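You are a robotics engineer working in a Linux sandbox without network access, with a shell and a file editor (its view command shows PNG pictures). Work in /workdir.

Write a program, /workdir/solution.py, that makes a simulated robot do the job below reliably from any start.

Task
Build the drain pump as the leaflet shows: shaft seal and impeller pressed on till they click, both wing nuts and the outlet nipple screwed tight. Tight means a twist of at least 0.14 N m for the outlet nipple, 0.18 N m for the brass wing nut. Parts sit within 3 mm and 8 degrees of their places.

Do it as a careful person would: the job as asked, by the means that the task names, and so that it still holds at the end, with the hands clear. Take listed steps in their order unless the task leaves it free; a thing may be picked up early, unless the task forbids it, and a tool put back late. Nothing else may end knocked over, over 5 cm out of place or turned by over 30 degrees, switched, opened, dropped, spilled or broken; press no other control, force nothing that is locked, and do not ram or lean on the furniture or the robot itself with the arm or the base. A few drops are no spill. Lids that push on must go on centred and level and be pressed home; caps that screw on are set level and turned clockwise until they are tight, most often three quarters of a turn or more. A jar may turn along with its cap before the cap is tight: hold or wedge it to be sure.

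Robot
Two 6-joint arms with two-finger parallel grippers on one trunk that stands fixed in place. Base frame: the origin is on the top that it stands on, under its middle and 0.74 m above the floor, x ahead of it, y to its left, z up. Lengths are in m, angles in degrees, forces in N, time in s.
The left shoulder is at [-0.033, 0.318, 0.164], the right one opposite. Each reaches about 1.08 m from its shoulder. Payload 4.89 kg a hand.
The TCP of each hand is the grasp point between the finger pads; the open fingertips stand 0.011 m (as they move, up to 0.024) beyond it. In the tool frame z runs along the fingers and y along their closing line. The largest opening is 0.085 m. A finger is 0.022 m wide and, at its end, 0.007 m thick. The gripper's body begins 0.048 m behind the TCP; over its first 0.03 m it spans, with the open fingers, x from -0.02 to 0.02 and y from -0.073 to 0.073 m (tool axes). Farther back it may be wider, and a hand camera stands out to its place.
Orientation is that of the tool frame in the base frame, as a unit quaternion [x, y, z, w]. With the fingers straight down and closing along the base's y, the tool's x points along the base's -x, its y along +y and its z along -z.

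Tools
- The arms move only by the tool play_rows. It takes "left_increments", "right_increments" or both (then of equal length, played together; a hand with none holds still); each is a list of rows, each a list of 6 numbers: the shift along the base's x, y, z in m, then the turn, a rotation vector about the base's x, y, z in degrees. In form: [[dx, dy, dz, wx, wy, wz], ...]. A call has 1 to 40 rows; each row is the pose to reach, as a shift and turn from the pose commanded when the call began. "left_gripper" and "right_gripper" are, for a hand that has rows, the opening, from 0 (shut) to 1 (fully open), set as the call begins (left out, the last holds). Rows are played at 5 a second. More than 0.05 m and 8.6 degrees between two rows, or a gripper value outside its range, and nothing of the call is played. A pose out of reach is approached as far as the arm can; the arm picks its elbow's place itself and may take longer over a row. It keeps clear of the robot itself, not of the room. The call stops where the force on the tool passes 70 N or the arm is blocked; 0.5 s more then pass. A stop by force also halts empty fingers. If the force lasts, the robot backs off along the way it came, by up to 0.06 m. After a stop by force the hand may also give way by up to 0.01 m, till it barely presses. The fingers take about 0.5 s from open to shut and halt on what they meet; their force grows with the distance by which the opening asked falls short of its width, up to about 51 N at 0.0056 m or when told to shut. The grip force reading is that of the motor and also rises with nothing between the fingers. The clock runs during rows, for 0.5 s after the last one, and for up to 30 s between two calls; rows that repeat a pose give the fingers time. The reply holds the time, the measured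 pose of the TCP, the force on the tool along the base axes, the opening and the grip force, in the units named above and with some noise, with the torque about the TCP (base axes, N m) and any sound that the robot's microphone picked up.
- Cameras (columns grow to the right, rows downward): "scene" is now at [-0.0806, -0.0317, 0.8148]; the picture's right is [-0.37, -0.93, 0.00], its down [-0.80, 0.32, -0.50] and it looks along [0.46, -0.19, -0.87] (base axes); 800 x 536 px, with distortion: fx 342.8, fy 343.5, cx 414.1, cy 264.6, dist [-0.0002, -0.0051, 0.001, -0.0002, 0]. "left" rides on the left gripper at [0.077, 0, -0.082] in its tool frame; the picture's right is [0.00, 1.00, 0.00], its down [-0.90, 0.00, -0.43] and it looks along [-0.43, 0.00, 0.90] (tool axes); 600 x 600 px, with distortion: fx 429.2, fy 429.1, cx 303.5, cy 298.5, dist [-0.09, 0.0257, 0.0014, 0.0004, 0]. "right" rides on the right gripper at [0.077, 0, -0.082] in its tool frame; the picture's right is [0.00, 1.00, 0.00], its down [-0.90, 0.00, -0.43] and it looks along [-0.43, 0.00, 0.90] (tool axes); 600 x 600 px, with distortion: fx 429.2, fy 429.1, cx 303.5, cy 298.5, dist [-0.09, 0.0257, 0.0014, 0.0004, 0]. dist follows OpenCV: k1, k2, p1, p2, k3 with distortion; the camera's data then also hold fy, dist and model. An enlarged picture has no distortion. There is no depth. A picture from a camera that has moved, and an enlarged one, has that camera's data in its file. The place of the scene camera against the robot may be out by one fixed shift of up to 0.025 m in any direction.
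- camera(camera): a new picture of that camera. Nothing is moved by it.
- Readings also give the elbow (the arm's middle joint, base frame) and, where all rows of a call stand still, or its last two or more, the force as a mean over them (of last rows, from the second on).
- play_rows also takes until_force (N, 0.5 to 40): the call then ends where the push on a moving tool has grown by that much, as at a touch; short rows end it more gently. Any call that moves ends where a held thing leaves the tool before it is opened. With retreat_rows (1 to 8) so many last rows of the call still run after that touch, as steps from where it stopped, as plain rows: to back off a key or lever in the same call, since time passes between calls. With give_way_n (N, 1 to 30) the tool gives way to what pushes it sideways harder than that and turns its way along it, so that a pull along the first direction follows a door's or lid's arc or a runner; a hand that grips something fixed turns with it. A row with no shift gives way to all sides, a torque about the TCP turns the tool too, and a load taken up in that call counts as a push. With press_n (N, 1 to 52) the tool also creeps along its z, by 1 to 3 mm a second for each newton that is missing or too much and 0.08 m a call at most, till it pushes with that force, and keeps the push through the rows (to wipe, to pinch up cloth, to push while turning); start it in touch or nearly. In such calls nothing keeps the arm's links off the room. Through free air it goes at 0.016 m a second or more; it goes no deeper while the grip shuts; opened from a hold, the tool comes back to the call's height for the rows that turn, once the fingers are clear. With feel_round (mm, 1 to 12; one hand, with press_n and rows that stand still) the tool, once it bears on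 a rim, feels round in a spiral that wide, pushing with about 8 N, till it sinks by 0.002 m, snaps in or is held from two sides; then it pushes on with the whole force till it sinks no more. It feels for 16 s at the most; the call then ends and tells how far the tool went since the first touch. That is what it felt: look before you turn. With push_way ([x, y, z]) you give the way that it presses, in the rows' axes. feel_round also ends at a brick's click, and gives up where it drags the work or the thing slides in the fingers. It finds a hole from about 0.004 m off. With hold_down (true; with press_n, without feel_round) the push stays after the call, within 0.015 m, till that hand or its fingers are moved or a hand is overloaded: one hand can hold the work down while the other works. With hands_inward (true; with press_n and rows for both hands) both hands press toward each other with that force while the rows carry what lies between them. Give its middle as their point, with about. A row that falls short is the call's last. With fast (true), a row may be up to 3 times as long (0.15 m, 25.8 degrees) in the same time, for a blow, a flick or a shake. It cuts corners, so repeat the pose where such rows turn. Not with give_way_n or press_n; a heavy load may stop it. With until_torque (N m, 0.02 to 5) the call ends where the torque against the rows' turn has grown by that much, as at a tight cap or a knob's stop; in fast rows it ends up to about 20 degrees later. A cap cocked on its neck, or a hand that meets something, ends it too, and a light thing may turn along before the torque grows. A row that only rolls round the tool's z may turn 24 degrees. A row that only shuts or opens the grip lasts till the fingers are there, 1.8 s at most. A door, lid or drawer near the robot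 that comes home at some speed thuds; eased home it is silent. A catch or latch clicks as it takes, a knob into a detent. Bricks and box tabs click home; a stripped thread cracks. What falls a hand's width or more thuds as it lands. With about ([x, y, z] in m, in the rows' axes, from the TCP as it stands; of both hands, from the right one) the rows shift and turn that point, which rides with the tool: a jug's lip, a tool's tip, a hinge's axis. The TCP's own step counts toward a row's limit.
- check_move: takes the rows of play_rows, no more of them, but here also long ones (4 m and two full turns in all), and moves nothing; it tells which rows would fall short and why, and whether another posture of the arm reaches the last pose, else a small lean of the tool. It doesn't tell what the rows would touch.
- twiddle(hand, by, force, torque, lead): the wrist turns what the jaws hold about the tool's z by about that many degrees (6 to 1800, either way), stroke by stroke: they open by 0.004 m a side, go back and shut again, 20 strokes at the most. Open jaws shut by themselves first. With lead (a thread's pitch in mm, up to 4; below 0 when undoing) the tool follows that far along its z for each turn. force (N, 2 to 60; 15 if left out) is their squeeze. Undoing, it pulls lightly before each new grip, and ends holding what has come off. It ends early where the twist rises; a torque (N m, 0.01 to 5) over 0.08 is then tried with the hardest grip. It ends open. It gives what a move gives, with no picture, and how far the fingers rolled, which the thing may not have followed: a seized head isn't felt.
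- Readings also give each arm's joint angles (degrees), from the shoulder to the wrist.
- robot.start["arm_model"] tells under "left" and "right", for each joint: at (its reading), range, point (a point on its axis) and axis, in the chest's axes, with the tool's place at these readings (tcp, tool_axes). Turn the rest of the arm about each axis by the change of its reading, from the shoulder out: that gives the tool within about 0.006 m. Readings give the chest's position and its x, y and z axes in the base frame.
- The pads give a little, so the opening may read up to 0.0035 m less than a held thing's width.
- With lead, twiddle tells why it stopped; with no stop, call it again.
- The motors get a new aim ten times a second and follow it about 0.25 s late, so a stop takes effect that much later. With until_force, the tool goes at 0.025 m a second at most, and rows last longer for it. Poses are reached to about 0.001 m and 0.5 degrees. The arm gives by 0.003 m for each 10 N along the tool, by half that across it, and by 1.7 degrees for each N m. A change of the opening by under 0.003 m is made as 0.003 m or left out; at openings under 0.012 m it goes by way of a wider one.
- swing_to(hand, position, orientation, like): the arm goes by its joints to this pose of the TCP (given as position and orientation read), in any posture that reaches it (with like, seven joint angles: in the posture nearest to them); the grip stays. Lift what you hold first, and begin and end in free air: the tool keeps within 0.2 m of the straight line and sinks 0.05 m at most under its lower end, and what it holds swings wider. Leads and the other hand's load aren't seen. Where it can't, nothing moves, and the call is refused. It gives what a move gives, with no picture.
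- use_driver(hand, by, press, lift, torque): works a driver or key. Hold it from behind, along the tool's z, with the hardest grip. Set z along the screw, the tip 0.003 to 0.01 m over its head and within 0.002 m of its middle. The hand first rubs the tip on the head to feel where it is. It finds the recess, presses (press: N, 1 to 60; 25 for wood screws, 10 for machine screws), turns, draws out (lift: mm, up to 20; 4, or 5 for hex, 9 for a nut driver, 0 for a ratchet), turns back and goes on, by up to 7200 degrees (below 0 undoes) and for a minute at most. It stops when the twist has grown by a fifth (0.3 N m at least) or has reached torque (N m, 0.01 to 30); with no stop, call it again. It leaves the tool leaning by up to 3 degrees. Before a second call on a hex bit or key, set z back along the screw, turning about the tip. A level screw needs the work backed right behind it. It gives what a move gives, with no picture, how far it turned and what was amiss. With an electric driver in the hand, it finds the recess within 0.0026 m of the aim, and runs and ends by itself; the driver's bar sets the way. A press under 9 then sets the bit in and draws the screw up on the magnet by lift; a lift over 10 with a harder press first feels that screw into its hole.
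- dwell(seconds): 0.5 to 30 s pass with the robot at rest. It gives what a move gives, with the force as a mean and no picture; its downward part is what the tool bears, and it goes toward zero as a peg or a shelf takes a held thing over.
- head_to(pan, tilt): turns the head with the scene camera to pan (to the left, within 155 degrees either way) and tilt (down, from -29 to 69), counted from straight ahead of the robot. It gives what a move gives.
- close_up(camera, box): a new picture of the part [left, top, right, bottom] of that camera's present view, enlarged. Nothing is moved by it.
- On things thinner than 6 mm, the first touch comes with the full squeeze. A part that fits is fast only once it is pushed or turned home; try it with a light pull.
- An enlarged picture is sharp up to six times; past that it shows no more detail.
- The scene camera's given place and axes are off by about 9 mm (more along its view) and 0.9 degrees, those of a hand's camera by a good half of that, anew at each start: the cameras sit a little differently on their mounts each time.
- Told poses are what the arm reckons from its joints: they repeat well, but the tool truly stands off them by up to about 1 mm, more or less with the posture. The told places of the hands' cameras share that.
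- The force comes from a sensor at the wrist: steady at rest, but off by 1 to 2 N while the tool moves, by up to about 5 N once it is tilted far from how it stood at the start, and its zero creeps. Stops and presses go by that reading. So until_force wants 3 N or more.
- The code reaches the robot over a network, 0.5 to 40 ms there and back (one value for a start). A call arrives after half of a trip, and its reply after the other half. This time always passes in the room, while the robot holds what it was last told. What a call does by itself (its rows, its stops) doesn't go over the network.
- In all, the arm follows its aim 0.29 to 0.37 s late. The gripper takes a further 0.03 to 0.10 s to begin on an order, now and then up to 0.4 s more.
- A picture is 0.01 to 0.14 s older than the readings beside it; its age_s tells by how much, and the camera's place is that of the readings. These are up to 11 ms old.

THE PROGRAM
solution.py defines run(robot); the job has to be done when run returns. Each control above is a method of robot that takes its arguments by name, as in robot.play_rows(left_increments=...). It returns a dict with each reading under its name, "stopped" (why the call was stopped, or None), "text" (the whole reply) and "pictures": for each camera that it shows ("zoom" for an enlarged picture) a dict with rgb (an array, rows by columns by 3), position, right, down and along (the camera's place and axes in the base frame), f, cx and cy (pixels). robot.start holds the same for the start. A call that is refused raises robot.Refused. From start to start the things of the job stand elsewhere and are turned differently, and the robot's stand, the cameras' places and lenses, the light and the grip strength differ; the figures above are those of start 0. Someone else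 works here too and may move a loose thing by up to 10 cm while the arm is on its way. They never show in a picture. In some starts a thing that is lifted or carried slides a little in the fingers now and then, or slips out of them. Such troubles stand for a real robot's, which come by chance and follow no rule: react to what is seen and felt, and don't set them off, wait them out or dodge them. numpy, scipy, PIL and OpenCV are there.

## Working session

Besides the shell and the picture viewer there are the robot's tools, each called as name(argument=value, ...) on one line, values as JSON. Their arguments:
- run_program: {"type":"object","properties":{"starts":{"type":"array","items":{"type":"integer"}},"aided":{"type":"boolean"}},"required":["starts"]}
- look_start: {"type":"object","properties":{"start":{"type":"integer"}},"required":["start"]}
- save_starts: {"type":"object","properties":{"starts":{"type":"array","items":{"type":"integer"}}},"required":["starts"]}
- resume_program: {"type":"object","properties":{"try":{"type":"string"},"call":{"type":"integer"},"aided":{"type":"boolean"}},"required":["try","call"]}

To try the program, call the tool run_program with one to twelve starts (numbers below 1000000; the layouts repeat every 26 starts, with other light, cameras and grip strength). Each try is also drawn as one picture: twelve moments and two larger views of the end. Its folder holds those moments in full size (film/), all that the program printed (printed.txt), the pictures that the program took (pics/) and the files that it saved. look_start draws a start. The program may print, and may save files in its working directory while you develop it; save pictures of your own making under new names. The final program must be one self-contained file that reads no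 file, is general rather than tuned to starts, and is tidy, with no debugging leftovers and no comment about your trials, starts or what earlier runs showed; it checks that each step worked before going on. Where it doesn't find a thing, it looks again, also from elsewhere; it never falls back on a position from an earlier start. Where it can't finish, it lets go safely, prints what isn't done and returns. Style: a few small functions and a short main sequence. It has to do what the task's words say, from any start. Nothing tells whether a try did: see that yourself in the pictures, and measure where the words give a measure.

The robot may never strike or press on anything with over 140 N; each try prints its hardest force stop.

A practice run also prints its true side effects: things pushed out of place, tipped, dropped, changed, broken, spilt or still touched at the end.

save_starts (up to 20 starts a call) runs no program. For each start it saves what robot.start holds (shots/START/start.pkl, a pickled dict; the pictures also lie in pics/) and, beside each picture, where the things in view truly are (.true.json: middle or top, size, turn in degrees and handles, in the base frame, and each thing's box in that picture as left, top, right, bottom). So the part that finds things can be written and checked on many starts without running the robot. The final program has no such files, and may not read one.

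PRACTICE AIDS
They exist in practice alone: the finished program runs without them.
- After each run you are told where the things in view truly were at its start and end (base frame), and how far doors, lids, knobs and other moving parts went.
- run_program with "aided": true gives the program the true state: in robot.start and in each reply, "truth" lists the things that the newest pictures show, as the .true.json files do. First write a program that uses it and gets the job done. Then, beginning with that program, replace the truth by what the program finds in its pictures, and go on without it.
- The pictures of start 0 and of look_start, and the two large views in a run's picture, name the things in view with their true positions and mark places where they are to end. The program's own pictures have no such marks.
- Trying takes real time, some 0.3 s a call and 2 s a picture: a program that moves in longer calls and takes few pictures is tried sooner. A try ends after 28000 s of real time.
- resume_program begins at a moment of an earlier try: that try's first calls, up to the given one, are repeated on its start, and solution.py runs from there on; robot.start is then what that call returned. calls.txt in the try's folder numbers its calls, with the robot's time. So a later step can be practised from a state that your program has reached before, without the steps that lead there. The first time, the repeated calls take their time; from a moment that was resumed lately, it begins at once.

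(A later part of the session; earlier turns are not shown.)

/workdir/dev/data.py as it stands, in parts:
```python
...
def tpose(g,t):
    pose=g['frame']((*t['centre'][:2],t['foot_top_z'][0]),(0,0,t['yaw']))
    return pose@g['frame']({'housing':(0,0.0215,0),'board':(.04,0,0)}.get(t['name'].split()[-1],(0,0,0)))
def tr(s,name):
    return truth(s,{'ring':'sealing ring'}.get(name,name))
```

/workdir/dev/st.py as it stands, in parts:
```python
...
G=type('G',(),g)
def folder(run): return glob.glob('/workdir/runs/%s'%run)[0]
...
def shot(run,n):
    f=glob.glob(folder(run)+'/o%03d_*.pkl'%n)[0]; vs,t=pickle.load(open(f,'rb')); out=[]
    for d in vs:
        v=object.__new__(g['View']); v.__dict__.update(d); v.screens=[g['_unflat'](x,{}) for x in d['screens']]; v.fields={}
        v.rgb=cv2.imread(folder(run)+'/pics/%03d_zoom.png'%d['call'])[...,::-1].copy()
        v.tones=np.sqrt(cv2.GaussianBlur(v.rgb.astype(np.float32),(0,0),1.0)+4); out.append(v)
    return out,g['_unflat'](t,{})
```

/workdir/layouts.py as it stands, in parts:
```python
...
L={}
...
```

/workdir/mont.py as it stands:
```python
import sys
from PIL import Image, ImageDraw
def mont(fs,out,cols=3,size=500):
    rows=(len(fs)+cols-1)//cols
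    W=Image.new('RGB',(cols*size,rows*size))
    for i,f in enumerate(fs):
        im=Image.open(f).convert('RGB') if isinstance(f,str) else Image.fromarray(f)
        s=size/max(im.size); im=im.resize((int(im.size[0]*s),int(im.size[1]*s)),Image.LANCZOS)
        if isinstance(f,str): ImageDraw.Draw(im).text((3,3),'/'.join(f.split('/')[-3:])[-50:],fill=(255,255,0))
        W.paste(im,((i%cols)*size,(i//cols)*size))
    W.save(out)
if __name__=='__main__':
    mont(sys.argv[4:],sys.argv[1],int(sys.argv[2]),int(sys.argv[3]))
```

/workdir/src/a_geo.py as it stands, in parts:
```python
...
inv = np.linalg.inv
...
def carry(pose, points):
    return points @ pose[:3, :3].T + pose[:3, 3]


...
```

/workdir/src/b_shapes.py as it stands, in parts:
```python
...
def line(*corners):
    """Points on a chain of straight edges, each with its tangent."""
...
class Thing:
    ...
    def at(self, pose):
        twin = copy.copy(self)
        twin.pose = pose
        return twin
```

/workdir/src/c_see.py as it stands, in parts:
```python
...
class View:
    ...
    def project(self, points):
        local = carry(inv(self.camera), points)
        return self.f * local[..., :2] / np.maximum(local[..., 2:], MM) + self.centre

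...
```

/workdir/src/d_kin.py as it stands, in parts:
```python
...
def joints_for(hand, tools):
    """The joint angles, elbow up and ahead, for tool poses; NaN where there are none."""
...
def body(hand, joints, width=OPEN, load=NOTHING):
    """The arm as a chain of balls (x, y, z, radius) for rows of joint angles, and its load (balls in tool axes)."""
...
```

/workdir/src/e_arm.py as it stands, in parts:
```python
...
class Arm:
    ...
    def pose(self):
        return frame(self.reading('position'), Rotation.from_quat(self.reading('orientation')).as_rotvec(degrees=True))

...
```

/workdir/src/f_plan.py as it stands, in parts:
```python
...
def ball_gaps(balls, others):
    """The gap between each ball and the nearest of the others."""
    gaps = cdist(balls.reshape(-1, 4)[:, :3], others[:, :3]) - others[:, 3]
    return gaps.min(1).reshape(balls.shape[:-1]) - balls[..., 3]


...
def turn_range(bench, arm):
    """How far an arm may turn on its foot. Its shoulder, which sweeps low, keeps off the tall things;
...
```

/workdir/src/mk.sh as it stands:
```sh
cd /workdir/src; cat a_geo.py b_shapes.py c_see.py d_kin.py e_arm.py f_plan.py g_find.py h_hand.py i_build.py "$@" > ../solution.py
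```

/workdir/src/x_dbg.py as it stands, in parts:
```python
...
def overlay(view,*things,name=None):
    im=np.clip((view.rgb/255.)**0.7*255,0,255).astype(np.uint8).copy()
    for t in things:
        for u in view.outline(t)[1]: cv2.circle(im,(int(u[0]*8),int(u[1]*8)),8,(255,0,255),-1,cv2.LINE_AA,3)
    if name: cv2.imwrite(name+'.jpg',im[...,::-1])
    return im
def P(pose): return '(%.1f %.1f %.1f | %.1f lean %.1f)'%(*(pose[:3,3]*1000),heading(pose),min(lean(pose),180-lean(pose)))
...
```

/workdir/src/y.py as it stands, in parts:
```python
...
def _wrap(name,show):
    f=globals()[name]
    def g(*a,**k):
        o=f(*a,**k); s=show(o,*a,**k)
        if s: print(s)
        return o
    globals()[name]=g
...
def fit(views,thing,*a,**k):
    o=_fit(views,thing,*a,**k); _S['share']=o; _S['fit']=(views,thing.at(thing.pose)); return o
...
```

resume_program(try="030_start34", call=3)

```text
start 34: the program ran to its end; ended at 36 s after 14 calls; force stops 0; side effects: pump motor is still touched; picture: runs/031_start34/film.png
truly, at the start (base frame, m): drain pump motor middle [0.173, -0.295, 0.056], turned -38.0 degrees; sealing ring middle [0.16, -0.012, 0.022], turned -48.0 degrees; pump housing middle [0.564, -0.693, 0.029], turned -89.0 degrees; check ball middle [0.283, -0.208, 0.008], turned 155.0 degrees; impeller middle [0.377, -0.263, 0.007], turned -51.0 degrees; brass wing nut middle [0.329, -0.61, 0.009], turned 169.0 degrees; brass wing nut middle [0.359, -0.527, 0.009], turned 141.0 degrees; outlet nipple middle [0.471, -0.394, 0.02], turned 142.0 degrees; leaflet middle [0.466, -0.087, 0.133], turned -43.0 degrees; small parts board middle [0.18, -0.035, 0.01], turned -48.0 degrees
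truly, at the end (base frame, m): drain pump motor middle [0.173, -0.295, 0.056], turned -38.0 degrees; sealing ring middle [0.16, -0.012, 0.022], turned -48.0 degrees; pump housing middle [0.564, -0.693, 0.029], turned -89.0 degrees; check ball middle [0.283, -0.208, 0.008], turned 155.0 degrees; shaft seal middle [0.027, -0.29, 0.006], turned 139.0 degrees; impeller middle [0.377, -0.263, 0.007], turned -51.0 degrees; brass wing nut middle [0.329, -0.61, 0.009], turned 169.0 degrees; brass wing nut middle [0.359, -0.527, 0.009], turned 141.0 degrees; outlet nipple middle [0.471, -0.394, 0.02], turned 142.0 degrees; leaflet middle [0.466, -0.087, 0.133], turned -43.0 degrees; small parts board middle [0.18, -0.035, 0.01], turned -48.0 degrees
Gave up: the right arm was stopped on its way: stopped in row 13 (right hand): the arm was blocked (upper arm on something outside); the commanded pose is now the measured one. Not done: find the part END t=36 pics=8 cpu=17 ['1:the right arm was stopped on its way: stopped in row 13 (right hand): the arm was blocked (upper arm on something outside); the commanded pose is now the measured one']
STEP 1 find the parts call 3 t=0 cpu=0
   seen motor (179.5 -304.0 0.0 | -37.5 lean 0.0) doubt 0.050 score 0.75
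   seen motor (178.4 -293.8 0.0 | -37.2 lean 0.0) doubt 0.012 score 0.66
  r:follow  #15 t=34 (569.4 -417.0 262.4 | 82.8 lean 25.6) w=85.3 g=0 F=[-0.4  1.1  0.7] T=[-0.1  -0.1   0.02] stopped in row 13 (right hand): the arm was blocked (upper arm on something outside); the commanded  
TROUBLE the right arm was stopped on its way: stopped in row 13 (right hand): the arm was blocked (upper arm on something outside); the commanded pose is now the measured one ['find_parts', 'survey', 'visit', 'go', 'travel', 'follow']
Gave up: the right arm was stopped on its way: stopped in row 13 (right hand): the arm was blocked (upper arm on something outside); the commanded pose is now the measured one. Not done: find the parts.
  r:recover #16 t=35 (569.4 -417.2 262.4 | 82.8 lean 25.6) w=85.3 g=0 F=[-0.6  1.   0.8] T=[-0.07 -0.14  0.05]  
  l:recover #17 t=36 (186.5 115.2 419.6 | 136.6 lean 0.0) w=85.3 g=0 F=[-0.2 -0.6 -0.8] T=[0.11 0.   0.  ]
```

resume_program(try="030_start37", call=24)

```text
start 37: the program ran to its end; ended at 61 s after 4 calls; force stops 0; side effects: none; picture: runs/032_start37/film.png
truly, at the start (base frame, m): drain pump motor middle [0.141, -0.276, 0.056], turned -106.0 degrees; sealing ring middle [-0.035, 0.182, 0.022], turned -18.0 degrees; pump housing middle [0.373, -0.29, 0.029], turned 137.0 degrees; impeller middle [-0.085, -0.223, 0.007], turned 60.0 degrees; brass wing nut middle [0.258, -0.138, 0.009], turned -39.0 degrees; brass wing nut middle [0.258, -0.377, 0.009], turned -112.0 degrees; outlet nipple middle [0.068, -0.151, 0.02], turned -65.0 degrees; leaflet middle [0.323, 0.046, 0.133], turned -51.0 degrees
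truly, at the end (base frame, m): drain pump motor middle [0.141, -0.276, 0.056], turned -106.0 degrees; sealing ring middle [-0.035, 0.182, 0.022], turned -18.0 degrees; pump housing middle [0.373, -0.29, 0.029], turned 137.0 degrees; check ball middle [-0.111, -0.006, 0.008], turned 155.0 degrees; shaft seal middle [0.075, 0.028, 0.006], turned -95.0 degrees; impeller middle [-0.085, -0.223, 0.007], turned 60.0 degrees; brass wing nut middle [0.258, -0.138, 0.009], turned -39.0 degrees; brass wing nut middle [0.258, -0.377, 0.009], turned -112.0 degrees; outlet nipple middle [0.068, -0.151, 0.02], turned -65.0 degrees; small parts board middle [-0.007, 0.173, 0.01], turned -18.0 degrees; leaflet middle [0.323, 0.046, 0.133], turned -51.0 degrees
Gave up: the left hand did not get where it should. Not done: stand the motor ready. END t=61 pics=0 cpu=2 ['2:the left hand did not get where it should']
STEP 2 stand the motor ready call 24 t=0 cpu=0
   MISS (159.6 -251.4 213.2 | 45.0 lean 0.0) [ 86.1 -20.4 113.7  93.1  89.9 -47.3] clock: 59.0
left_position: [-0.051, 0.0697, 0.2972]
left_orientation: [0.919, 0.395, 0.0, -0.002]
left_wrist_force: [-0.1, -0.5, 0.4]
left_ft_torque: [0.07, 0.0, 0.0]
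left_width: 0.0853
left_grip_force: 0.0
left_joint angles: [86.1, -20.4, 0.0, 113.7, 93.1, 89.9, -47.3]
left_elbow: [0.0431, 0.5679, 0.562]
left hand out of reach, approached as far as the arm can: row 10 (row 10: the arm would meet the robot's body; sh
TROUBLE the left hand did not get where it should ['stand_motor', 'make_handy', 'relocate', 'calibrate', 'go', 'travel', 'expect', 'expect']
Gave up: the left hand did not get where it should. Not done: stand the motor ready.
  r:recover #27 t=60 (-207.4 -226.5 420.0 | -59.8 lean 0.3) w=85.3 g=0 F=[0.5 0.2 0.1] T=[-0.02  0.07  0.  ]  
  l:recover #28 t=61 (-51.3 69.9 297.2 | 46.5 lean 0.1) w=85.3 g=0 F=[-0.4 -0.5  0.1] T=[ 0.08 -0.04 -0.01]
```

```bash
cd /workdir; cat > src/z.py <<'E'
_wrap('go',lambda o,b,plan,*a:'GO done')
_travel=travel
def travel(bench,arm,goal,width=None):
    print('TRAVEL',arm.hand,arm.joints,'->',joints_for(arm.hand,goal).round(),turn_range(bench,arm),[(t.name,t.doubt) for t in bench.things]); 
    try: _travel(bench,arm,goal,width)
    finally: print(arm.joints)
def run(robot,_r=run):
    global STEPS,RESUME
    RESUME=('030_start34',1)
    STEPS=STEPS[:RESUME[1]+1]
    def attempt_once(bench,step,*d): return step(bench,*d)
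    globals()['_attempt']=attempt_once
    _r(robot); print(open('log.txt').read()[:1500])
E
sh src/mk.sh x_dbg.py y.py z.py
```

```text
(no output)
```

resume_program(try="030_start34", call=3)

```text
start 34: the program ran to its end; ended at 35 s after 14 calls; force stops 0; side effects: pump motor is still touched; picture: runs/033_start34/film.png
truly, at the start (base frame, m): drain pump motor middle [0.173, -0.295, 0.056], turned -38.0 degrees; sealing ring middle [0.16, -0.012, 0.022], turned -48.0 degrees; pump housing middle [0.564, -0.693, 0.029], turned -89.0 degrees; check ball middle [0.283, -0.208, 0.008], turned 155.0 degrees; impeller middle [0.377, -0.263, 0.007], turned -51.0 degrees; brass wing nut middle [0.329, -0.61, 0.009], turned 169.0 degrees; brass wing nut middle [0.359, -0.527, 0.009], turned 141.0 degrees; outlet nipple middle [0.471, -0.394, 0.02], turned 142.0 degrees; leaflet middle [0.466, -0.087, 0.133], turned -43.0 degrees; small parts board middle [0.18, -0.035, 0.01], turned -48.0 degrees
truly, at the end (base frame, m): drain pump motor middle [0.173, -0.295, 0.056], turned -39.0 degrees; sealing ring middle [0.16, -0.012, 0.022], turned -48.0 degrees; pump housing middle [0.564, -0.693, 0.029], turned -89.0 degrees; check ball middle [0.283, -0.208, 0.008], turned 155.0 degrees; shaft seal middle [0.027, -0.29, 0.006], turned 139.0 degrees; impeller middle [0.377, -0.263, 0.007], turned -51.0 degrees; brass wing nut middle [0.329, -0.61, 0.009], turned 169.0 degrees; brass wing nut middle [0.359, -0.527, 0.009], turned 141.0 degrees; outlet nipple middle [0.471, -0.394, 0.02], turned 142.0 degrees; leaflet middle [0.466, -0.087, 0.133], turned -43.0 degrees; small parts board middle [0.18, -0.035, 0.01], turned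 -48.0 degrees
Gave up: the right arm was stopped on its way: stopped in row 13 (right hand): the arm was blocked (upper arm on something outside); the commanded pose is now the measured one. Not done: find the part END t=35 pics=8 cpu=17 ['1:the right arm was stopped on its way: stopped in row 13 (right hand): the arm was blocked (upper arm on something outside); the commanded pose is now the measured one']
STEP 1 find the parts call 3 t=0 cpu=1
   seen motor (179.5 -304.0 0.0 | -37.5 lean 0.0) doubt 0.050 score 0.75
TRAVEL left [43.6 11.3 71.1 82.3 90.  43.6] -> [[ 44. -24.  98.  74.  90.   0.]] (-30, 130) [('leaflet', 0.012), ('board', 0.05), ('impeller', 0.012), ('ring', 0.05), ('nipple', 0.012), ('ball', 0.012), ('nut', 0.05), ('nut', 0.05), ('motor', 0.05), ('housing', 0.05), ('seal', 0.05)]
[ 43.7 -24.2  98.   73.7  90.1   0.2]
TRAVEL right [14.3 -0.4 84.1 83.8 90.  14.3] -> [[ 15. -36. 112.  77.  90. 150.]] (np.float64(12.3), np.float64(16.3)) [('leaflet', 0.012), ('board', 0.05), ('impeller', 0.012), ('ring', 0.05), ('nipple', 0.012), ('ball', 0.012), ('nut', 0.05), ('nut', 0.05), ('motor', 0.05), ('housing', 0.05), ('seal', 0.05)]
[ 14.9 -35.6 112.3  76.9  90.1 149.7]
GO done
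   seen motor (178.4 -294.0 0.0 | -37.2 lean 0.0) doubt 0.012 score 0.66
TRAVEL right [ 14.9 -35.6 112.3  76.9  90.1 149.7] -> [[ -6.   9. 102. 115. 120.  83.]] (np.float64(-7.1), np.int64(168)) [('leaflet', 0.012), ('board', 0.012), ('impeller', 0.012), ('ring', 0.012), ('nipple', 0.012), ('ball', 0.012), ('nut', 0.012), ('nut', 0.012), ('motor', 0.012), ('housing', 0.05), ('seal', 0.012)]
  r:follow  #15 t=33 (568.0 -416.3 262.3 | 82.6 lean 25.4) w=85.3 g=0 F=[-0.4  0.7  0.6] T=[-0.06 -0.13  0.03] stopped in row 13 (right hand): the arm was blocked (upper arm on something outside); the commanded  
[ -3.1   2.9 103.7 109.2 115.2  92.9]
TROUBLE the right arm was stopped on its way: stopped in row 1
```

```bash
cd /workdir; ls runs/033_start34/film runs/033_start34/pics; python3 -c "
import cv2,glob
a=cv2.imread('runs/033_start34/film.png'); print(a.shape); h=a.shape[0]; cv2.imwrite('v/m1.png',a[int(h*.58):])"
```

```text
runs/033_start34/film:
00_0s.png
01_5s.png
02_5s.png
03_11s.png
04_11s.png
05_17s.png
06_17s.png
07_27s.png
08_27s.png
09_33s.png
10_33s.png
11_35s.png

runs/033_start34/pics:
006_zoom.json
006_zoom.png
007_zoom.json
007_zoom.png
008_zoom.json
008_zoom.png
009_zoom.json
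009_zoom.png
011_zoom.json
011_zoom.png
012_zoom.json
012_zoom.png
013_zoom.json
013_zoom.png
018_zoom.json
018_zoom.png
(1000, 1280, 3)
```

View /workdir/v/m1.png

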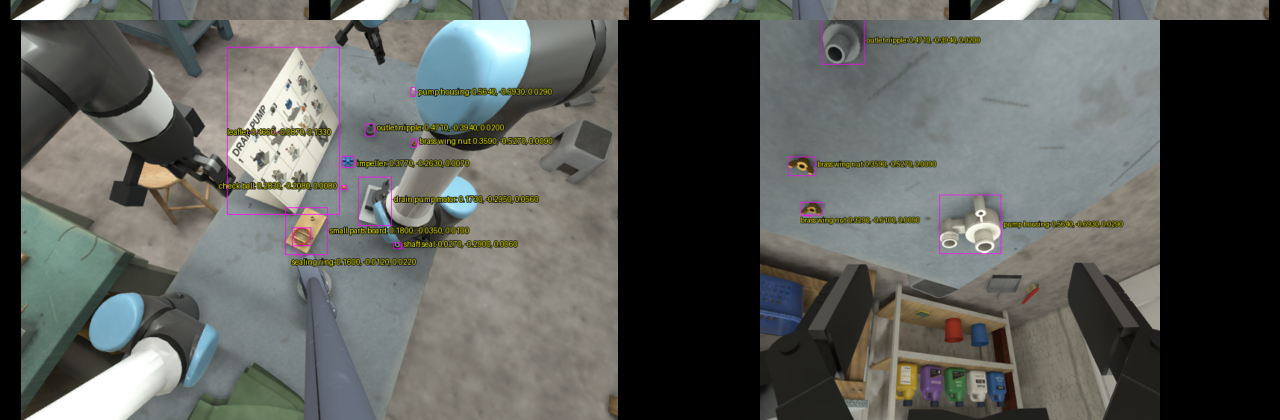

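```bash
cd /workdir; cat > dev/t1.py <<'E'
from st import *
q=np.array([86.1,-20.4,113.7,93.1,89.9,-47.3]); goal=np.array([70,26,78,104,90,-65.])
for f in (0,.03,.06,.1,.15,.2):
    B=G.body('left',q+f*(goal-q))[0]; d=G.ball_gaps(B,G.MAST); print(f,d.argmin(),d.min().round(4),B[d.argmin()])
vs,t=shot('030_start26',17)
for v in vs:
    tt=t.at(t.pose); print(G.fit([v],tt,G.FINE),G.P(tt.pose))
_,t0=shot('030_start26',16)
cv2.imwrite('v/a.jpg',G.overlay(vs[0],t0)[...,::-1]); cv2.imwrite('v/b.jpg',G.overlay(vs[1],t0)[...,::-1])
tt=t0.at(t0.pose); print(G.fit(vs,tt,G.FINE),G.P(tt.pose)); print(G.P(tpose(g,tr(0,'impeller')[0])))
E
python3 dev/t1.py; grep align runs/030_start26/log.txt;  python3 mont.py v/m1.png 3 500 v/a.jpg v/b.jpg runs/030_start26/o017_impeller.jpg
```

```text
0 51 0.0097 [-0.051  0.069  0.399  0.044]
0.03 51 0.0015 [-0.047  0.058  0.401  0.044]
0.06 51 -0.0056 [-0.043  0.048  0.402  0.044]
0.1 51 -0.0126 [-0.038  0.034  0.403  0.044]
0.15 51 -0.0155 [-0.03   0.016  0.404  0.044]
0.2 51 -0.0113 [-0.023 -0.001  0.404  0.044]
   align motor 4 views (347.1 -404.9 0.0 | 48.8 lean 0.0) share 0.91 o001_cal mount [-3.76 -2.79  3.66 -0.15  0.09 -0.38][ WARN:0@0.628] global loadsave.cpp:275 findDecoder imread_('/workdir/runs/030_start26/pics/086_zoom.png'): can't open/read file: check file path/integrity
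Traceback (most recent call last):
  File "/workdir/dev/t1.py", line 5, in <module>
    vs,t=shot('030_start26',17)
         ~~~~^^^^^^^^^^^^^^^^^^
  File "/workdir/dev/st.py", line 19, in shot
    v.rgb=cv2.imread(folder(run)+'/pics/%03d_zoom.png'%d['call'])[...,::-1].copy()
          ~~~~~~~~~~~~~~~~~~~~~~~~~~~~~~~~~~~~~~~~~~~~~~~~~~~~~~~^^^^^^^^^^
TypeError: 'NoneType' object is not subscriptable
Traceback (most recent call last):
  File "/workdir/mont.py", line 13, in <module>
    mont(sys.argv[4:],sys.argv[1],int(sys.argv[2]),int(sys.argv[3]))
    ~~~~^^^^^^^^^^^^^^^^^^^^^^^^^^^^^^^^^^^^^^^^^^^^^^^^^^^^^^^^^^^^
  File "/workdir/mont.py", line 7, in mont
    im=Image.open(f).convert('RGB') if isinstance(f,str) else Image.fromarray(f)
       ~~~~~~~~~~^^^
FileNotFoundError: [Errno 2] No such file or directory: 'v/a.jpg'
```

View /workdir/v/m1.png

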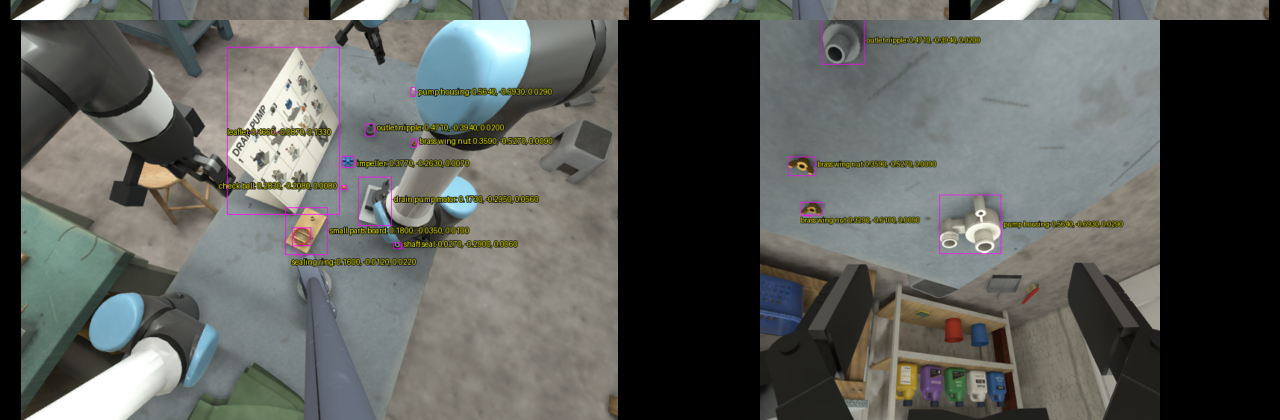

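```bash
cd /workdir; ls runs/030_start26/pics | grep png | tr '\n' ' '; grep close_up runs/030_start26/calls.txt | cut -d' ' -f1 | tr '\n' ' '; cat runs/030_start26/pics/007_zoom.json
```

```text
000_left.png 000_right.png 000_scene.png 006_zoom.png 007_zoom.png 008_zoom.png 010_zoom.png 011_zoom.png 013_zoom.png 014_zoom.png 017_zoom.png 021_zoom.png 025_zoom.png 029_zoom.png 033_zoom.png 035_zoom.png 043_zoom.png 044_zoom.png 047_zoom.png 053_zoom.png 058_zoom.png 065_zoom.png 066_zoom.png 069_zoom.png 075_zoom.png 079_zoom.png 080_zoom.png 081_zoom.png 083_zoom.png 084_zoom.png 085_zoom.png 093_zoom.png 094_zoom.png 106_zoom.png 107_zoom.png 110_zoom.png 115_zoom.png 116_zoom.png 119_zoom.png 124_zoom.png 125_zoom.png 128_zoom.png 133_zoom.png 134_zoom.png 137_zoom.png 142_zoom.png 143_zoom.png 146_zoom.png 5 6 7 8 9 10 11 13 16 19 22 25 27 33 34 36 41 45 51 52 54 59 62 63 64 66 67 68 75 76 85 86 89 93 94 97 101 102 105 109 110 113 117 118 121 {"position": [-0.0946, -0.0239, 0.803], "right": [-0.3435, -0.9392, 0.0], "down": [-0.8752, 0.3201, -0.3628], "along": [0.3407, -0.1246, -0.9319], "f": 689.0, "cx": 688.6, "cy": 403.3, "age_s": 0.02}
```

```bash
cd /workdir; python3 - <<'E'
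s=open('dev/st.py').read()
s=s.replace("cv2.imread(folder(run)+'/pics/%03d_zoom.png'%d['call'])","cv2.imread(pic(run,d['call']))")
s+='''def pic(run,call):
    C=[int(l.split()[0]) for l in open(folder(run)+'/calls.txt') if 'close_up' in l]
    F=sorted(glob.glob(folder(run)+'/pics/*_zoom.png'),key=lambda f:int(f.split('/')[-1].split('_')[0]))
    return F[C.index(call)-len(C)]
'''
open('dev/st.py','w').write(s)
E
python3 dev/t1.py | tail -4;  python3 mont.py v/m1.png 3 500 v/a.jpg v/b.jpg runs/030_start26/o017_impeller.jpg
```

```text
0.411195360201963 (126.1 -316.6 0.0 | 36.9 lean 0.0)
0.3089155888996404 (125.8 -317.3 0.0 | 38.5 lean 0.0)
0.8049128940156144 (126.4 -319.5 0.0 | 36.9 lean 0.0)
(126.0 -320.0 0.0 | -23.0 lean 0.0)
```

View /workdir/v/m1.png

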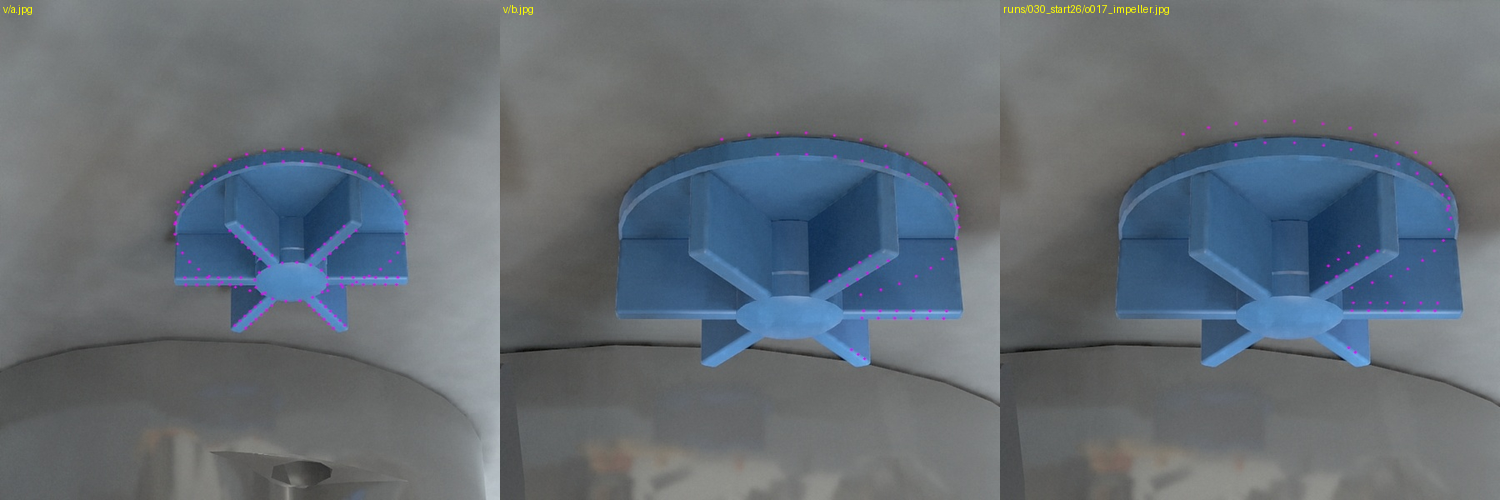

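```bash
cd /workdir; cat > dev/t1.py <<'E'
from st import *
ims=[]
for run,n,L_ in (('030_start38',26,12),('030_start28',34,2),('030_start32',26,6)):
    vs,t=shot(run,n); v=vs[-1]
    bd=tpose(g,tr(L_,'board')[0]); print(G.P(G.inv(bd)@t.pose))
    P=t.pose.copy(); P[:3,:3]=bd[:3,:3]
    u=np.arange(-45,45,.15)*1e-3; grid=np.dstack(np.meshgrid(u,-u,[0.]))
    im=cv2.remap(v.rgb,v.project(G.carry(P,grid)).astype(np.float32),None,cv2.INTER_LINEAR).copy()
    for k in range(-40,41,5):
        x=int((k+45)/.15); cv2.line(im,(x,295),(x,305 if k%10 else 315),(0,0,255),1); cv2.line(im,(295,x),(305 if k%10 else 315,x),(0,0,255),1)
    ims.append(im)
cv2.imwrite('v/m1.png',np.hstack(ims)[...,::-1])
E
python3 dev/t1.py
```

```text
Traceback (most recent call last):
  File "/workdir/dev/t1.py", line 5, in <module>
    bd=tpose(g,tr(L_,'board')[0]); print(G.P(G.inv(bd)@t.pose))
               ~~~~~~~~~~~~~~^^^
IndexError: list index out of range
```

View /workdir/v/m1.png

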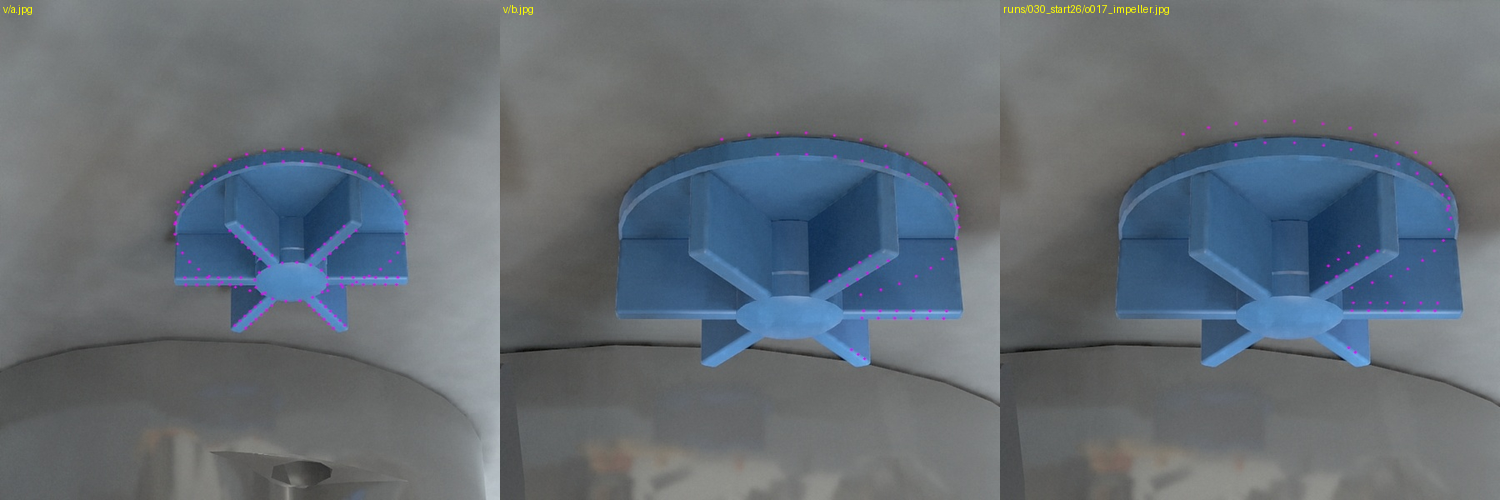

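```bash
cd /workdir; sed -i "s/bd=tpose(g,tr(L_,'board')\[0\])/bd=load(run,7).named('board')[0].pose/" dev/t1.py; python3 dev/t1.py && echo ok
```

```text
(-70.7 -0.0 19.0 | 67.2 lean 0.0)
(-81.7 0.7 19.0 | 43.7 lean 0.0)
(-65.4 0.1 19.0 | 50.0 lean 0.0)
ok
```

View /workdir/v/m1.png

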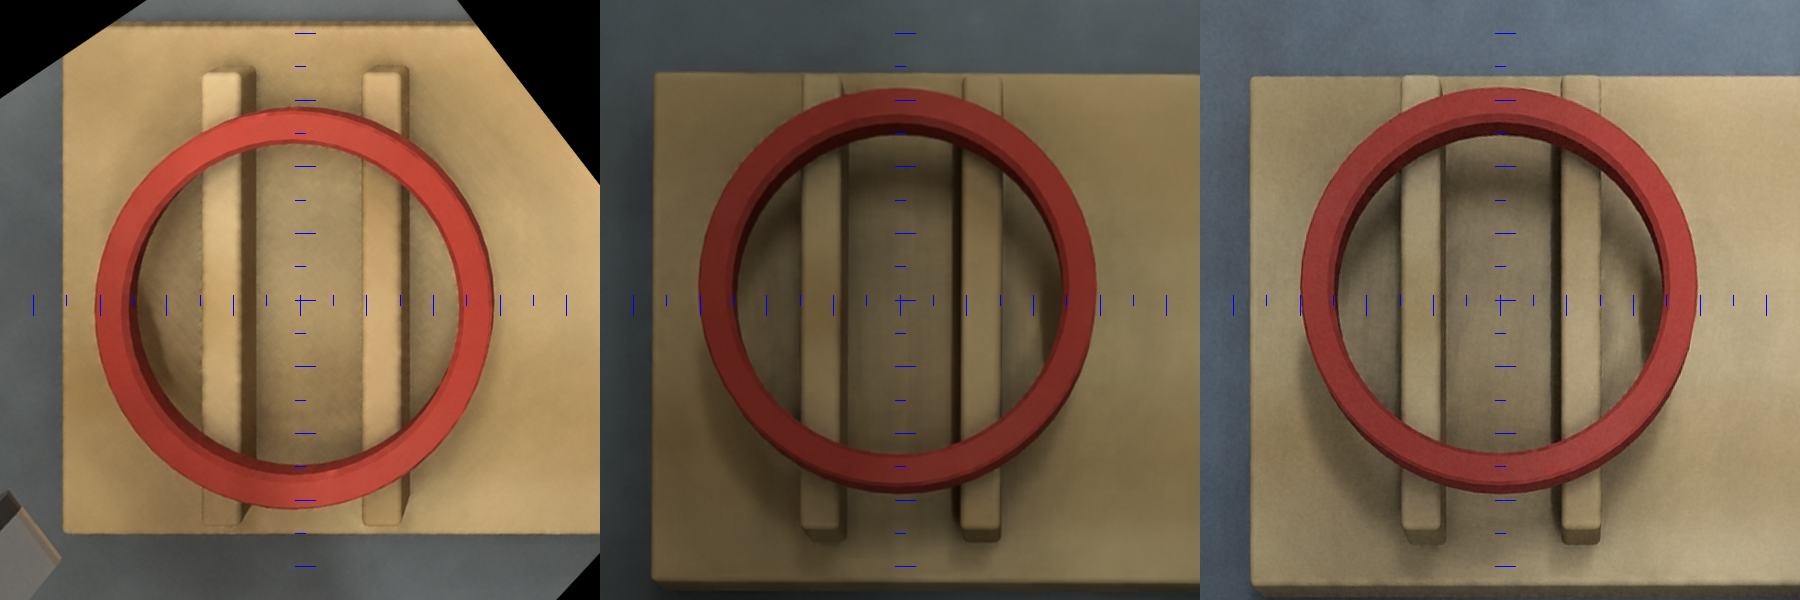

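```bash
cd /workdir; for s in 27 35; do echo == $s; awk '/^STEP 15/{p=1} p' runs/030_start$s*/log.txt | grep -A9 "r:line_up" | tail -n +5 | head -12 | cut -c1-150; done;  awk '/^STEP 16/{p=1} p' runs/030_start35/log.txt | cut -c1-130
```

```text
== 27
  r:lower   #490 t=728 (388.5 -390.2 152.4 | -36.4 lean 0.0) w=18.0 g=41 F=[1.  1.2 2.5] T=[ 0.07 -0.02  0.03]  
  r:start_thr #491 t=737 (388.5 -390.0 149.8 | 13.7 lean 0.5) w=18.0 g=41 F=[ 0.7  0.2 10.3] T=[0.14 0.09 0.06]  
  r:start_thr #492 t=738 (388.5 -390.0 149.9 | 13.7 lean 0.5) w=18.0 g=40 F=[ 3.8 -0.2 -0.4] T=[0.05 0.02 0.05]  
TROUBLE the nipple did not catch its thread ['start_thread']
  r:recover #494 t=741 (387.5 -389.2 200.2 | 13.6 lean 0.3) w=18.0 g=40 F=[  0.    0.5 -11.3] T=[ 0.11 -0.26  0.01]  
   holds nipple False (387.8 -389.6 152.3 | 133.6 lean 0.5) share 0.33 o091_held hold (0.2 -0.4 41.1 | -120.0 lean 0.2)
  r:release #497 t=744 (387.7 -389.3 250.3 | 13.6 lean 0.5) w=32.5 g=0 F=[ 0.1 -0.2 -0.3] T=[0.04 0.   0.  ]  
  l:recover #500 t=753 (361.2 285.9 419.8 | -179.8 lean 0.2) w=85.3 g=0 F=[ 0.6 -0.4  0.2] T=[0.06 0.08 0.  ]  
   track nipple False (480.4 -421.0 0.0 | 0.0 lean 0.0) share 0.00 o092_nipple
== 35
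  r:lower   #472 t=691 (368.7 -322.2 154.1 | -22.8 lean 0.4) w=17.5 g=45 F=[ 1.5  0.3 -0.3] T=[0.03 0.27 0.  ] stopped in row 4 (right hand): the forc
  r:start_thr #473 t=700 (369.0 -322.1 150.3 | 26.9 lean 0.5) w=17.5 g=44 F=[0.7 0.4 3.3] T=[-0.07  0.16  0.04]  
  r:start_thr #474 t=701 (368.3 -322.0 150.9 | 27.1 lean 0.6) w=17.5 g=45 F=[ 1.2 -0.9 -8.2] T=[ 0.08  0.12 -0.01]  
  r:start_thr #476 t=703 (368.6 -321.8 150.6 | 27.2 lean 0.6) w=17.5 g=44 F=[ 2.7  1.  -4.2] T=[ 0.03  0.26 -0.01]  
  r:release #478 t=707 (367.9 -322.7 202.0 | 27.2 lean 0.5) w=32.0 g=0 F=[ 1.1  0.  -0.1] T=[-0.01  0.16 -0.02]  
  r:attempt #479 t=708 (368.0 -322.7 201.9 | 27.2 lean 0.5) w=32.0 g=0 F=[ 1.1 -0.1 -0.1] T=[ 0.01  0.17 -0.02]  
STEP 16 run the nipple down call 479 t=708 cpu=45
   track motor True (327.0 -359.0 0.0 | 131.4 lean 0.0) share 0.73 o089_pump
   track nipple True (369.2 -321.7 109.2 | -111.6 lean 0.0) share 0.70 o090_nipple
STEP 16 run the nipple down call 479 t=708 cpu=45
   track motor True (327.0 -359.0 0.0 | 131.4 lean 0.0) share 0.73 o089_pump
   track nipple True (369.2 -321.7 109.2 | -111.6 lean 0.0) share 0.70 o090_nipple
  r:reach_rou #485 t=720 (369.8 -321.0 144.0 | -78.6 lean 0.3) w=43.9 g=0 F=[ 1.6 -0.3 -0.5] T=[0.03 0.24 0.01]  
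  r:reach_rou #486 t=721 (369.7 -321.2 141.0 | -78.6 lean 0.3) w=43.9 g=0 F=[ 1.5 -0.3  0.1] T=[0.04 0.21 0.01]  
  r:run_down #487 t=725 (369.6 -321.6 139.8 | 101.7 lean 0.2) w=33.1 g=45 F=[ 0.2 -0.3  2.1] T=[0.01 0.24 0.04]  
  r:run_down #488 t=728 (369.5 -321.6 138.6 | -78.3 lean 0.2) w=43.9 g=0 F=[ 1.7  0.3 -0.4] T=[-0.03  0.25  0.02]  
  r:run_down #489 t=732 (369.4 -321.4 137.6 | 101.9 lean 0.5) w=33.1 g=44 F=[-0.6 -0.7  1.9] T=[-0.05  0.28  0.04]  
  r:run_down #490 t=735 (369.5 -321.4 136.6 | -78.1 lean 0.3) w=43.9 g=0 F=[ 1.6  0.4 -0.5] T=[-0.06  0.23  0.01]  
  r:run_down #491 t=738 (369.5 -321.4 135.8 | 151.1 lean 0.4) w=33.1 g=44 F=[ 0.7  0.  -0.3] T=[-0.07  0.14  0.04]  
  r:let_go_of #493 t=741 (369.7 -321.5 180.7 | 151.0 lean 0.2) w=43.9 g=0 F=[ 1.5 -0.1 -0.3] T=[ 0.02  0.22 -0.02]  
  r:attempt #494 t=742 (369.7 -321.5 180.6 | 151.0 lean 0.2) w=43.9 g=0 F=[ 1.7 -0.2 -0.4] T=[ 0.02  0.24 -0.02]  
STEP 17 tighten the nipple call 494 t=742 cpu=46
   track motor True (327.4 -358.5 0.0 | 131.4 lean 0.0) share 0.78 o091_pump
   track nipple True (369.6 -321.1 105.6 | -61.9 lean 0.0) share 0.67 o092_nipple
  r:reach_rou #500 t=751 (369.3 -321.2 140.1 | -73.7 lean 0.3) w=43.9 g=0 F=[ 1.5  0.8 -0.4] T=[-0.1   0.22  0.01]  
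  r:reach_rou #501 t=752 (369.5 -321.1 137.0 | -73.7 lean 0.2) w=43.9 g=0 F=[ 1.5  0.6 -0.5] T=[-0.08  0.23  0.02]  
  r:tighten #504 t=756 (369.6 -321.0 137.0 | -74.0 lean 0.2) w=33.1 g=45 F=[-3.6  0.4 19.1] T=[0.05 0.38 0.01]  
  r:tighten #505 t=757 (369.7 -320.9 137.0 | -77.8 lean 0.2) w=33.1 g=44 F=[-3.8  0.8 19. ] T=[-0.03  0.37  0.04]  
  r:tighten #506 t=759 (370.0 -320.8 136.9 | -96.6 lean 0.3) w=33.1 g=44 F=[-3.8  0.9 18.9] T=[-0.07  0.34  0.03]  
  r:tighten #507 t=760 (370.0 -320.9 136.8 | -116.7 lean 0.1) w=33.1 g=44 F=[-1.2 -0.4 17.8] T=[-0.09  0.41  0.05]  
  r:tighten #508 t=762 (370.0 -321.1 136.6 | -134.6 lean 0.3) w=33.1 g=44 F=[-1.5 -0.8 18.5] T=[-0.01  0.38  0.03]  
  r:tighten #509 t=763 (370.0 -321.2 136.5 | -154.5 lean 0.4) w=33.1 g=44 F=[-0.7 -0.8 15.3] T=[-0.07  0.32  0.03]  
  r:tighten #510 t=764 (370.2 -321.4 136.5 | -174.2 lean 0.5) w=33.1 g=44 F=[-0.6 -1.3 14.9] T=[0.02 0.25 0.04]  
  r:tighten #511 t=766 (370.3 -321.5 136.3 | 166.8 lean 0.3) w=33.1 g=44 F=[-0.2 -0.2 15.8] T=[-0.14  0.23  0.04]  
  r:tighten #512 t=767 (370.2 -321.6 136.2 | 148.0 lean 0.7) w=33.1 g=44 F=[ 0.5 -0.4 15.3] T=[-0.03  0.4   0.04]  
  r:tighten #513 t=769 (370.2 -321.7 136.1 | 129.1 lean 0.3) w=33.1 g=45 F=[-0.5 -0.2 15.6] T=[-0.06  0.19  0.03]  
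  r:tighten #514 t=770 (369.9 -321.4 135.9 | 109.4 lean 0.4) w=33.1 g=44 F=[-1.1  0.2 15.6] T=[-0.12  0.31  0.02]  
  r:tighten #515 t=772 (369.8 -321.4 135.8 | 89.4 lean 0.5) w=33.1 g=45 F=[-1.8 -0.3 15.5] T=[0.01 0.22 0.04]  
  r:tighten #516 t=773 (370.0 -321.1 135.6 | 70.5 lean 0.4) w=33.1 g=45 F=[-2.8 -0.5 13.1] T=[-0.12  0.4   0.03]  
  r:tighten #517 t=774 (370.1 -321.1 135.6 | 70.5 lean 0.4) w=33.1 g=45 F=[-2.8 -0.5 13. ] T=[-0.12  0.39  0.02]  
  r:tighten #518 t=775 (369.6 -321.4 135.7 | 70.5 lean 0.5) w=33.1 g=44 F=[ 4.4 -1.5 -0.5] T=[-0.02  0.16  0.02]  
  r:let_go_of #520 t=778 (369.6 -320.9 181.7 | 70.5 lean 0.3) w=44.5 g=0 F=[ 1.7  0.7 -0.6] T=[-0.11  0.25 -0.02]  
   track motor True (327.5 -358.5 0.0 | 131.3 lean 0.0) share 0.84 o093_pump
   track nipple True (369.7 -321.2 104.1 | -109.6 lean 0.0) share 0.71 o094_nipple
  r:reach_rou #527 t=790 (370.0 -321.6 139.1 | -79.9 lean 0.2) w=44.5 g=0 F=[1.6 0.2 0.4] T=[-0.03  0.22  0.  ]  
  r:reach_rou #528 t=791 (370.1 -321.7 136.2 | -79.9 lean 0.2) w=44.5 g=0 F=[ 1.4  0.1 -0.5] T=[-0.02  0.2   0.01]  
  r:tighten #531 t=795 (370.1 -321.6 136.2 | -79.9 lean 0.2) w=33.1 g=45 F=[-3.5  0.7 18.8] T=[-0.01  0.38  0.  ]  
  r:tighten #532 t=796 (370.3 -321.4 136.2 | -83.8 lean 0.1) w=33.1 g=45 F=[-3.7  0.6 19.6] T=[0.   0.39 0.  ]  
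  r:tighten #533 t=798 (370.4 -321.2 136.1 | -103.6 lean 0.2) w=33.1 g=45 F=[-3.1  1.  19.9] T=[-0.05  0.48  0.05]  
  r:tighten #534 t=799 (370.5 -321.1 136.0 | -122.5 lean 0.3) w=33.1 g=45 F=[-4.4  0.6 19.2] T=[0.04 0.3  0.03]  
  r:tighten #535 t=800 (370.5 -320.8 135.8 | -142.6 lean 0.1) w=33.1 g=44 F=[-4.3  1.1 19.8] T=[-0.05  0.31  0.14]  
  r:tighten #536 t=802 (370.3 -320.9 135.8 | -153.2 lean 0.1) w=33.1 g=44 F=[-3.9  0.6 19.2] T=[0.01 0.35 0.24]  
  r:tighten #537 t=803 (369.8 -321.3 135.6 | -156.9 lean 0.2) w=33.1 g=44 F=[-4.8  2.1 19.3] T=[0.06 0.27 0.25]  
  r:tighten #538 t=804 (369.9 -321.1 135.6 | -160.7 lean 0.2) w=33.1 g=44 F=[-3.4  1.6 19.1] T=[-0.16  0.4   0.36]  
  r:tighten #539 t=805 (370.2 -321.0 135.3 | -159.0 lean 0.3) w=33.1 g=44 F=[-2.8  0.7 19.1] T=[ 0.02  0.37 -0.15]  
  r:tighten #540 t=806 (369.7 -321.5 135.3 | -158.9 lean 0.3) w=33.1 g=44 F=[ 0.5 -1.6  0.8] T=[ 0.11  0.2  -0.13]  
  r:let_go_of #542 t=809 (370.0 -321.5 181.6 | -158.9 lean 0.3) w=43.9 g=0 F=[ 1.   0.2 -0.4] T=[-0.03  0.15  0.  ]  
  r:recover #543 t=810 (369.5 -321.5 199.3 | -158.9 lean 0.3) w=43.9 g=0 F=[ 1.3 -0.3 -1.1] T=[ 0.04  0.19 -0.02]  
  l:recover #544 t=811 (361.4 285.7 419.9 | -180.0 lean 0.2) w=85.2 g=0 F=[-0.2  0.2  0.1] T=[-0.03 -0.04 -0.03]  
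```

```bash
cd /workdir; grep -n -E "STEP|TROUBLE|track motor|track housing" runs/030_start27/log.txt | cut -c1-110 | head -48
```

```text
1:STEP 0 raise the hands call 0 t=0 cpu=1
5:STEP 1 find the parts call 3 t=4 cpu=1
18:STEP 2 stand the motor ready call 14 t=29 cpu=19
21:STEP 3 put the seal on call 25 t=53 cpu=21
30:   track motor True (337.2 -412.5 0.0 | 113.3 lean 0.0) share 0.91 o007_pump
33:   track motor True (337.0 -412.5 0.0 | 113.2 lean 0.0) share 0.91 o009_pump
38:STEP 4 press the seal home call 51 t=84 cpu=23
39:   track motor True (337.1 -412.4 0.0 | 113.3 lean 0.0) share 0.87 o010_pump
46:STEP 5 put the impeller on call 60 t=96 cpu=23
66:   track motor True (336.9 -412.5 0.0 | 113.2 lean 0.0) share 0.94 o021_pump
69:   track motor True (336.9 -412.6 0.0 | 113.2 lean 0.0) share 0.94 o023_pump
74:STEP 6 press the impeller home call 104 t=151 cpu=26
75:   track motor True (336.8 -412.3 0.0 | 113.3 lean 0.0) share 0.94 o024_pump
81:STEP 7 lay the ring round the boss call 112 t=160 cpu=26
89:   track motor True (336.6 -412.6 0.0 | 113.2 lean 0.0) share 0.93 o029_pump
92:   track motor True (336.5 -412.6 0.0 | 113.2 lean 0.0) share 0.92 o031_pump
97:STEP 8 put the housing on call 137 t=187 cpu=27
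98:   track housing True (641.6 -459.0 0.0 | 126.3 lean 0.0) share 0.88 o033_housing
99:   track housing False (637.9 -455.5 0.0 | 124.8 lean 0.0) share 0.20 o034_housing
100:TROUBLE the housing was not under the hand ['lay_housing', 'fetch', 'take']
103:   track housing False (653.9 -460.9 0.0 | 75.8 lean 0.0) share 0.17 o035_housing
104:TROUBLE the housing was not where it had been seen ['lay_housing', 'fetch', 'take', 'look_over']
107:   track housing True (673.3 -552.0 0.0 | 128.8 lean 0.0) share 0.89 o036_housing
108:   track housing True (673.4 -552.0 0.0 | 128.8 lean 0.0) share 0.88 o037_housing
114:   track motor True (336.9 -412.2 0.0 | 113.2 lean 0.0) share 0.94 o040_pump
117:   track motor True (337.0 -412.4 0.0 | 113.2 lean 0.0) share 0.93 o042_pump
122:STEP 9 start the first wing nut call 177 t=238 cpu=34
130:   track motor True (336.2 -411.9 0.0 | 113.3 lean 0.0) share 0.87 o047_pump
133:   track motor True (336.2 -412.4 0.0 | 113.4 lean 0.0) share 0.90 o049_pump
141:STEP 10 run the first wing nut down call 208 t=280 cpu=36
142:   track motor True (336.8 -412.5 0.0 | 113.2 lean 0.0) share 0.85 o050_pump
165:STEP 11 start the second wing nut call 236 t=355 cpu=36
173:   track motor True (337.7 -413.3 0.0 | 113.3 lean 0.0) share 0.72 o056_pump
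176:   track motor True (338.0 -413.4 0.0 | 113.3 lean 0.0) share 0.69 o058_pump
184:STEP 12 run the second wing nut down call 268 t=403 cpu=38
185:   track motor True (337.8 -412.1 0.0 | 113.1 lean 0.0) share 0.81 o059_pump
208:STEP 13 tighten the wing nuts call 296 t=478 cpu=39
209:   track motor True (337.3 -412.3 0.0 | 113.1 lean 0.0) share 0.87 o061_pump
224:   track motor True (336.5 -411.6 0.0 | 113.4 lean 0.0) share 0.91 o063_pump
239:   track motor True (337.7 -412.3 0.0 | 113.3 lean 0.0) share 0.84 o065_pump
254:   track motor True (336.1 -411.6 0.0 | 113.5 lean 0.0) share 0.92 o067_pump
269:   track motor True (337.4 -412.4 0.0 | 113.1 lean 0.0) share 0.91 o069_pump
283:   track motor True (336.2 -412.0 0.0 | 113.3 lean 0.0) share 0.86 o071_pump
297:STEP 14 put the ball in call 422 t=651 cpu=44
305:   track motor True (336.4 -412.7 0.0 | 113.3 lean 0.0) share 0.85 o077_pump
308:   track motor True (336.4 -412.7 0.0 | 113.3 lean 0.0) share 0.81 o079_pump
313:STEP 15 start the nipple call 450 t=684 cpu=45
331:   track motor True (336.4 -412.9 0.0 | 113.6 lean 0.0) share 0.89 o088_pump
```

```bash
cd /workdir; sed -n 6,20p runs/030_start27/log.txt | cut -c1-120; python3 -c "
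from layouts import L
print([(t['centre'],t['yaw']) for t in L[1] if 'motor' in t['name']])"; python3 mont.py v/m1.png 3 420 runs/030_start27/o033_housing.jpg runs/030_start27/o034_housing.jpg runs/030_start27/o035_housing.jpg
```

```text
   inv leaflet (479.6 -101.8 0.0 | -44.1 lean 0.0) doubt 0.012 score 0.61
   inv board (143.9 -150.0 0.0 | -26.0 lean 0.0) doubt 0.012 score 0.84
   inv ring (80.7 -118.9 19.0 | 0.0 lean 0.0) doubt 0.012 score 0.81
   inv nipple (256.2 -314.2 0.0 | -0.0 lean 0.0) doubt 0.012 score 0.80
   inv ball (164.7 19.7 0.0 | -0.0 lean 0.0) doubt 0.012 score 0.93
   inv seal (333.9 -199.4 0.0 | 0.0 lean 0.0) doubt 0.012 score 0.74
   inv motor (334.2 -410.5 0.0 | 112.6 lean 0.0) doubt 0.012 score 0.73
   inv housing (638.9 -458.5 0.0 | 125.6 lean 0.0) doubt 0.012 score 0.74
   inv impeller (163.2 -252.7 0.0 | 5.5 lean 0.0) doubt 0.012 score 0.66
   inv nut (403.2 -607.7 0.0 | 56.4 lean 0.0) doubt 0.012 score 0.61
   inv nut (467.5 -568.2 0.0 | 161.4 lean 0.0) doubt 0.012 score 0.56
  r:attempt #14 t=29 (183.1 -241.0 308.9 | -60.0 lean 0.4) w=85.3 g=0 F=[0.1 0.1 0.2] T=[0.   0.   0.02]  
STEP 2 stand the motor ready call 14 t=29 cpu=19
   align motor 4 views (337.2 -412.4 0.0 | 113.3 lean 0.0) share 0.82 o001_cal mount [-1.24 -0.48  0.56 -0.37  0.17 -0.5
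  r:attempt #25 t=53 (333.8 -401.3 158.4 | 90.1 lean 0.1) w=85.3 g=0 F=[ 0.  -0.1  0.5] T=[ 0.02 -0.01  0.02]  
[([0.337, -0.413, 0.056], 113.0)]
```

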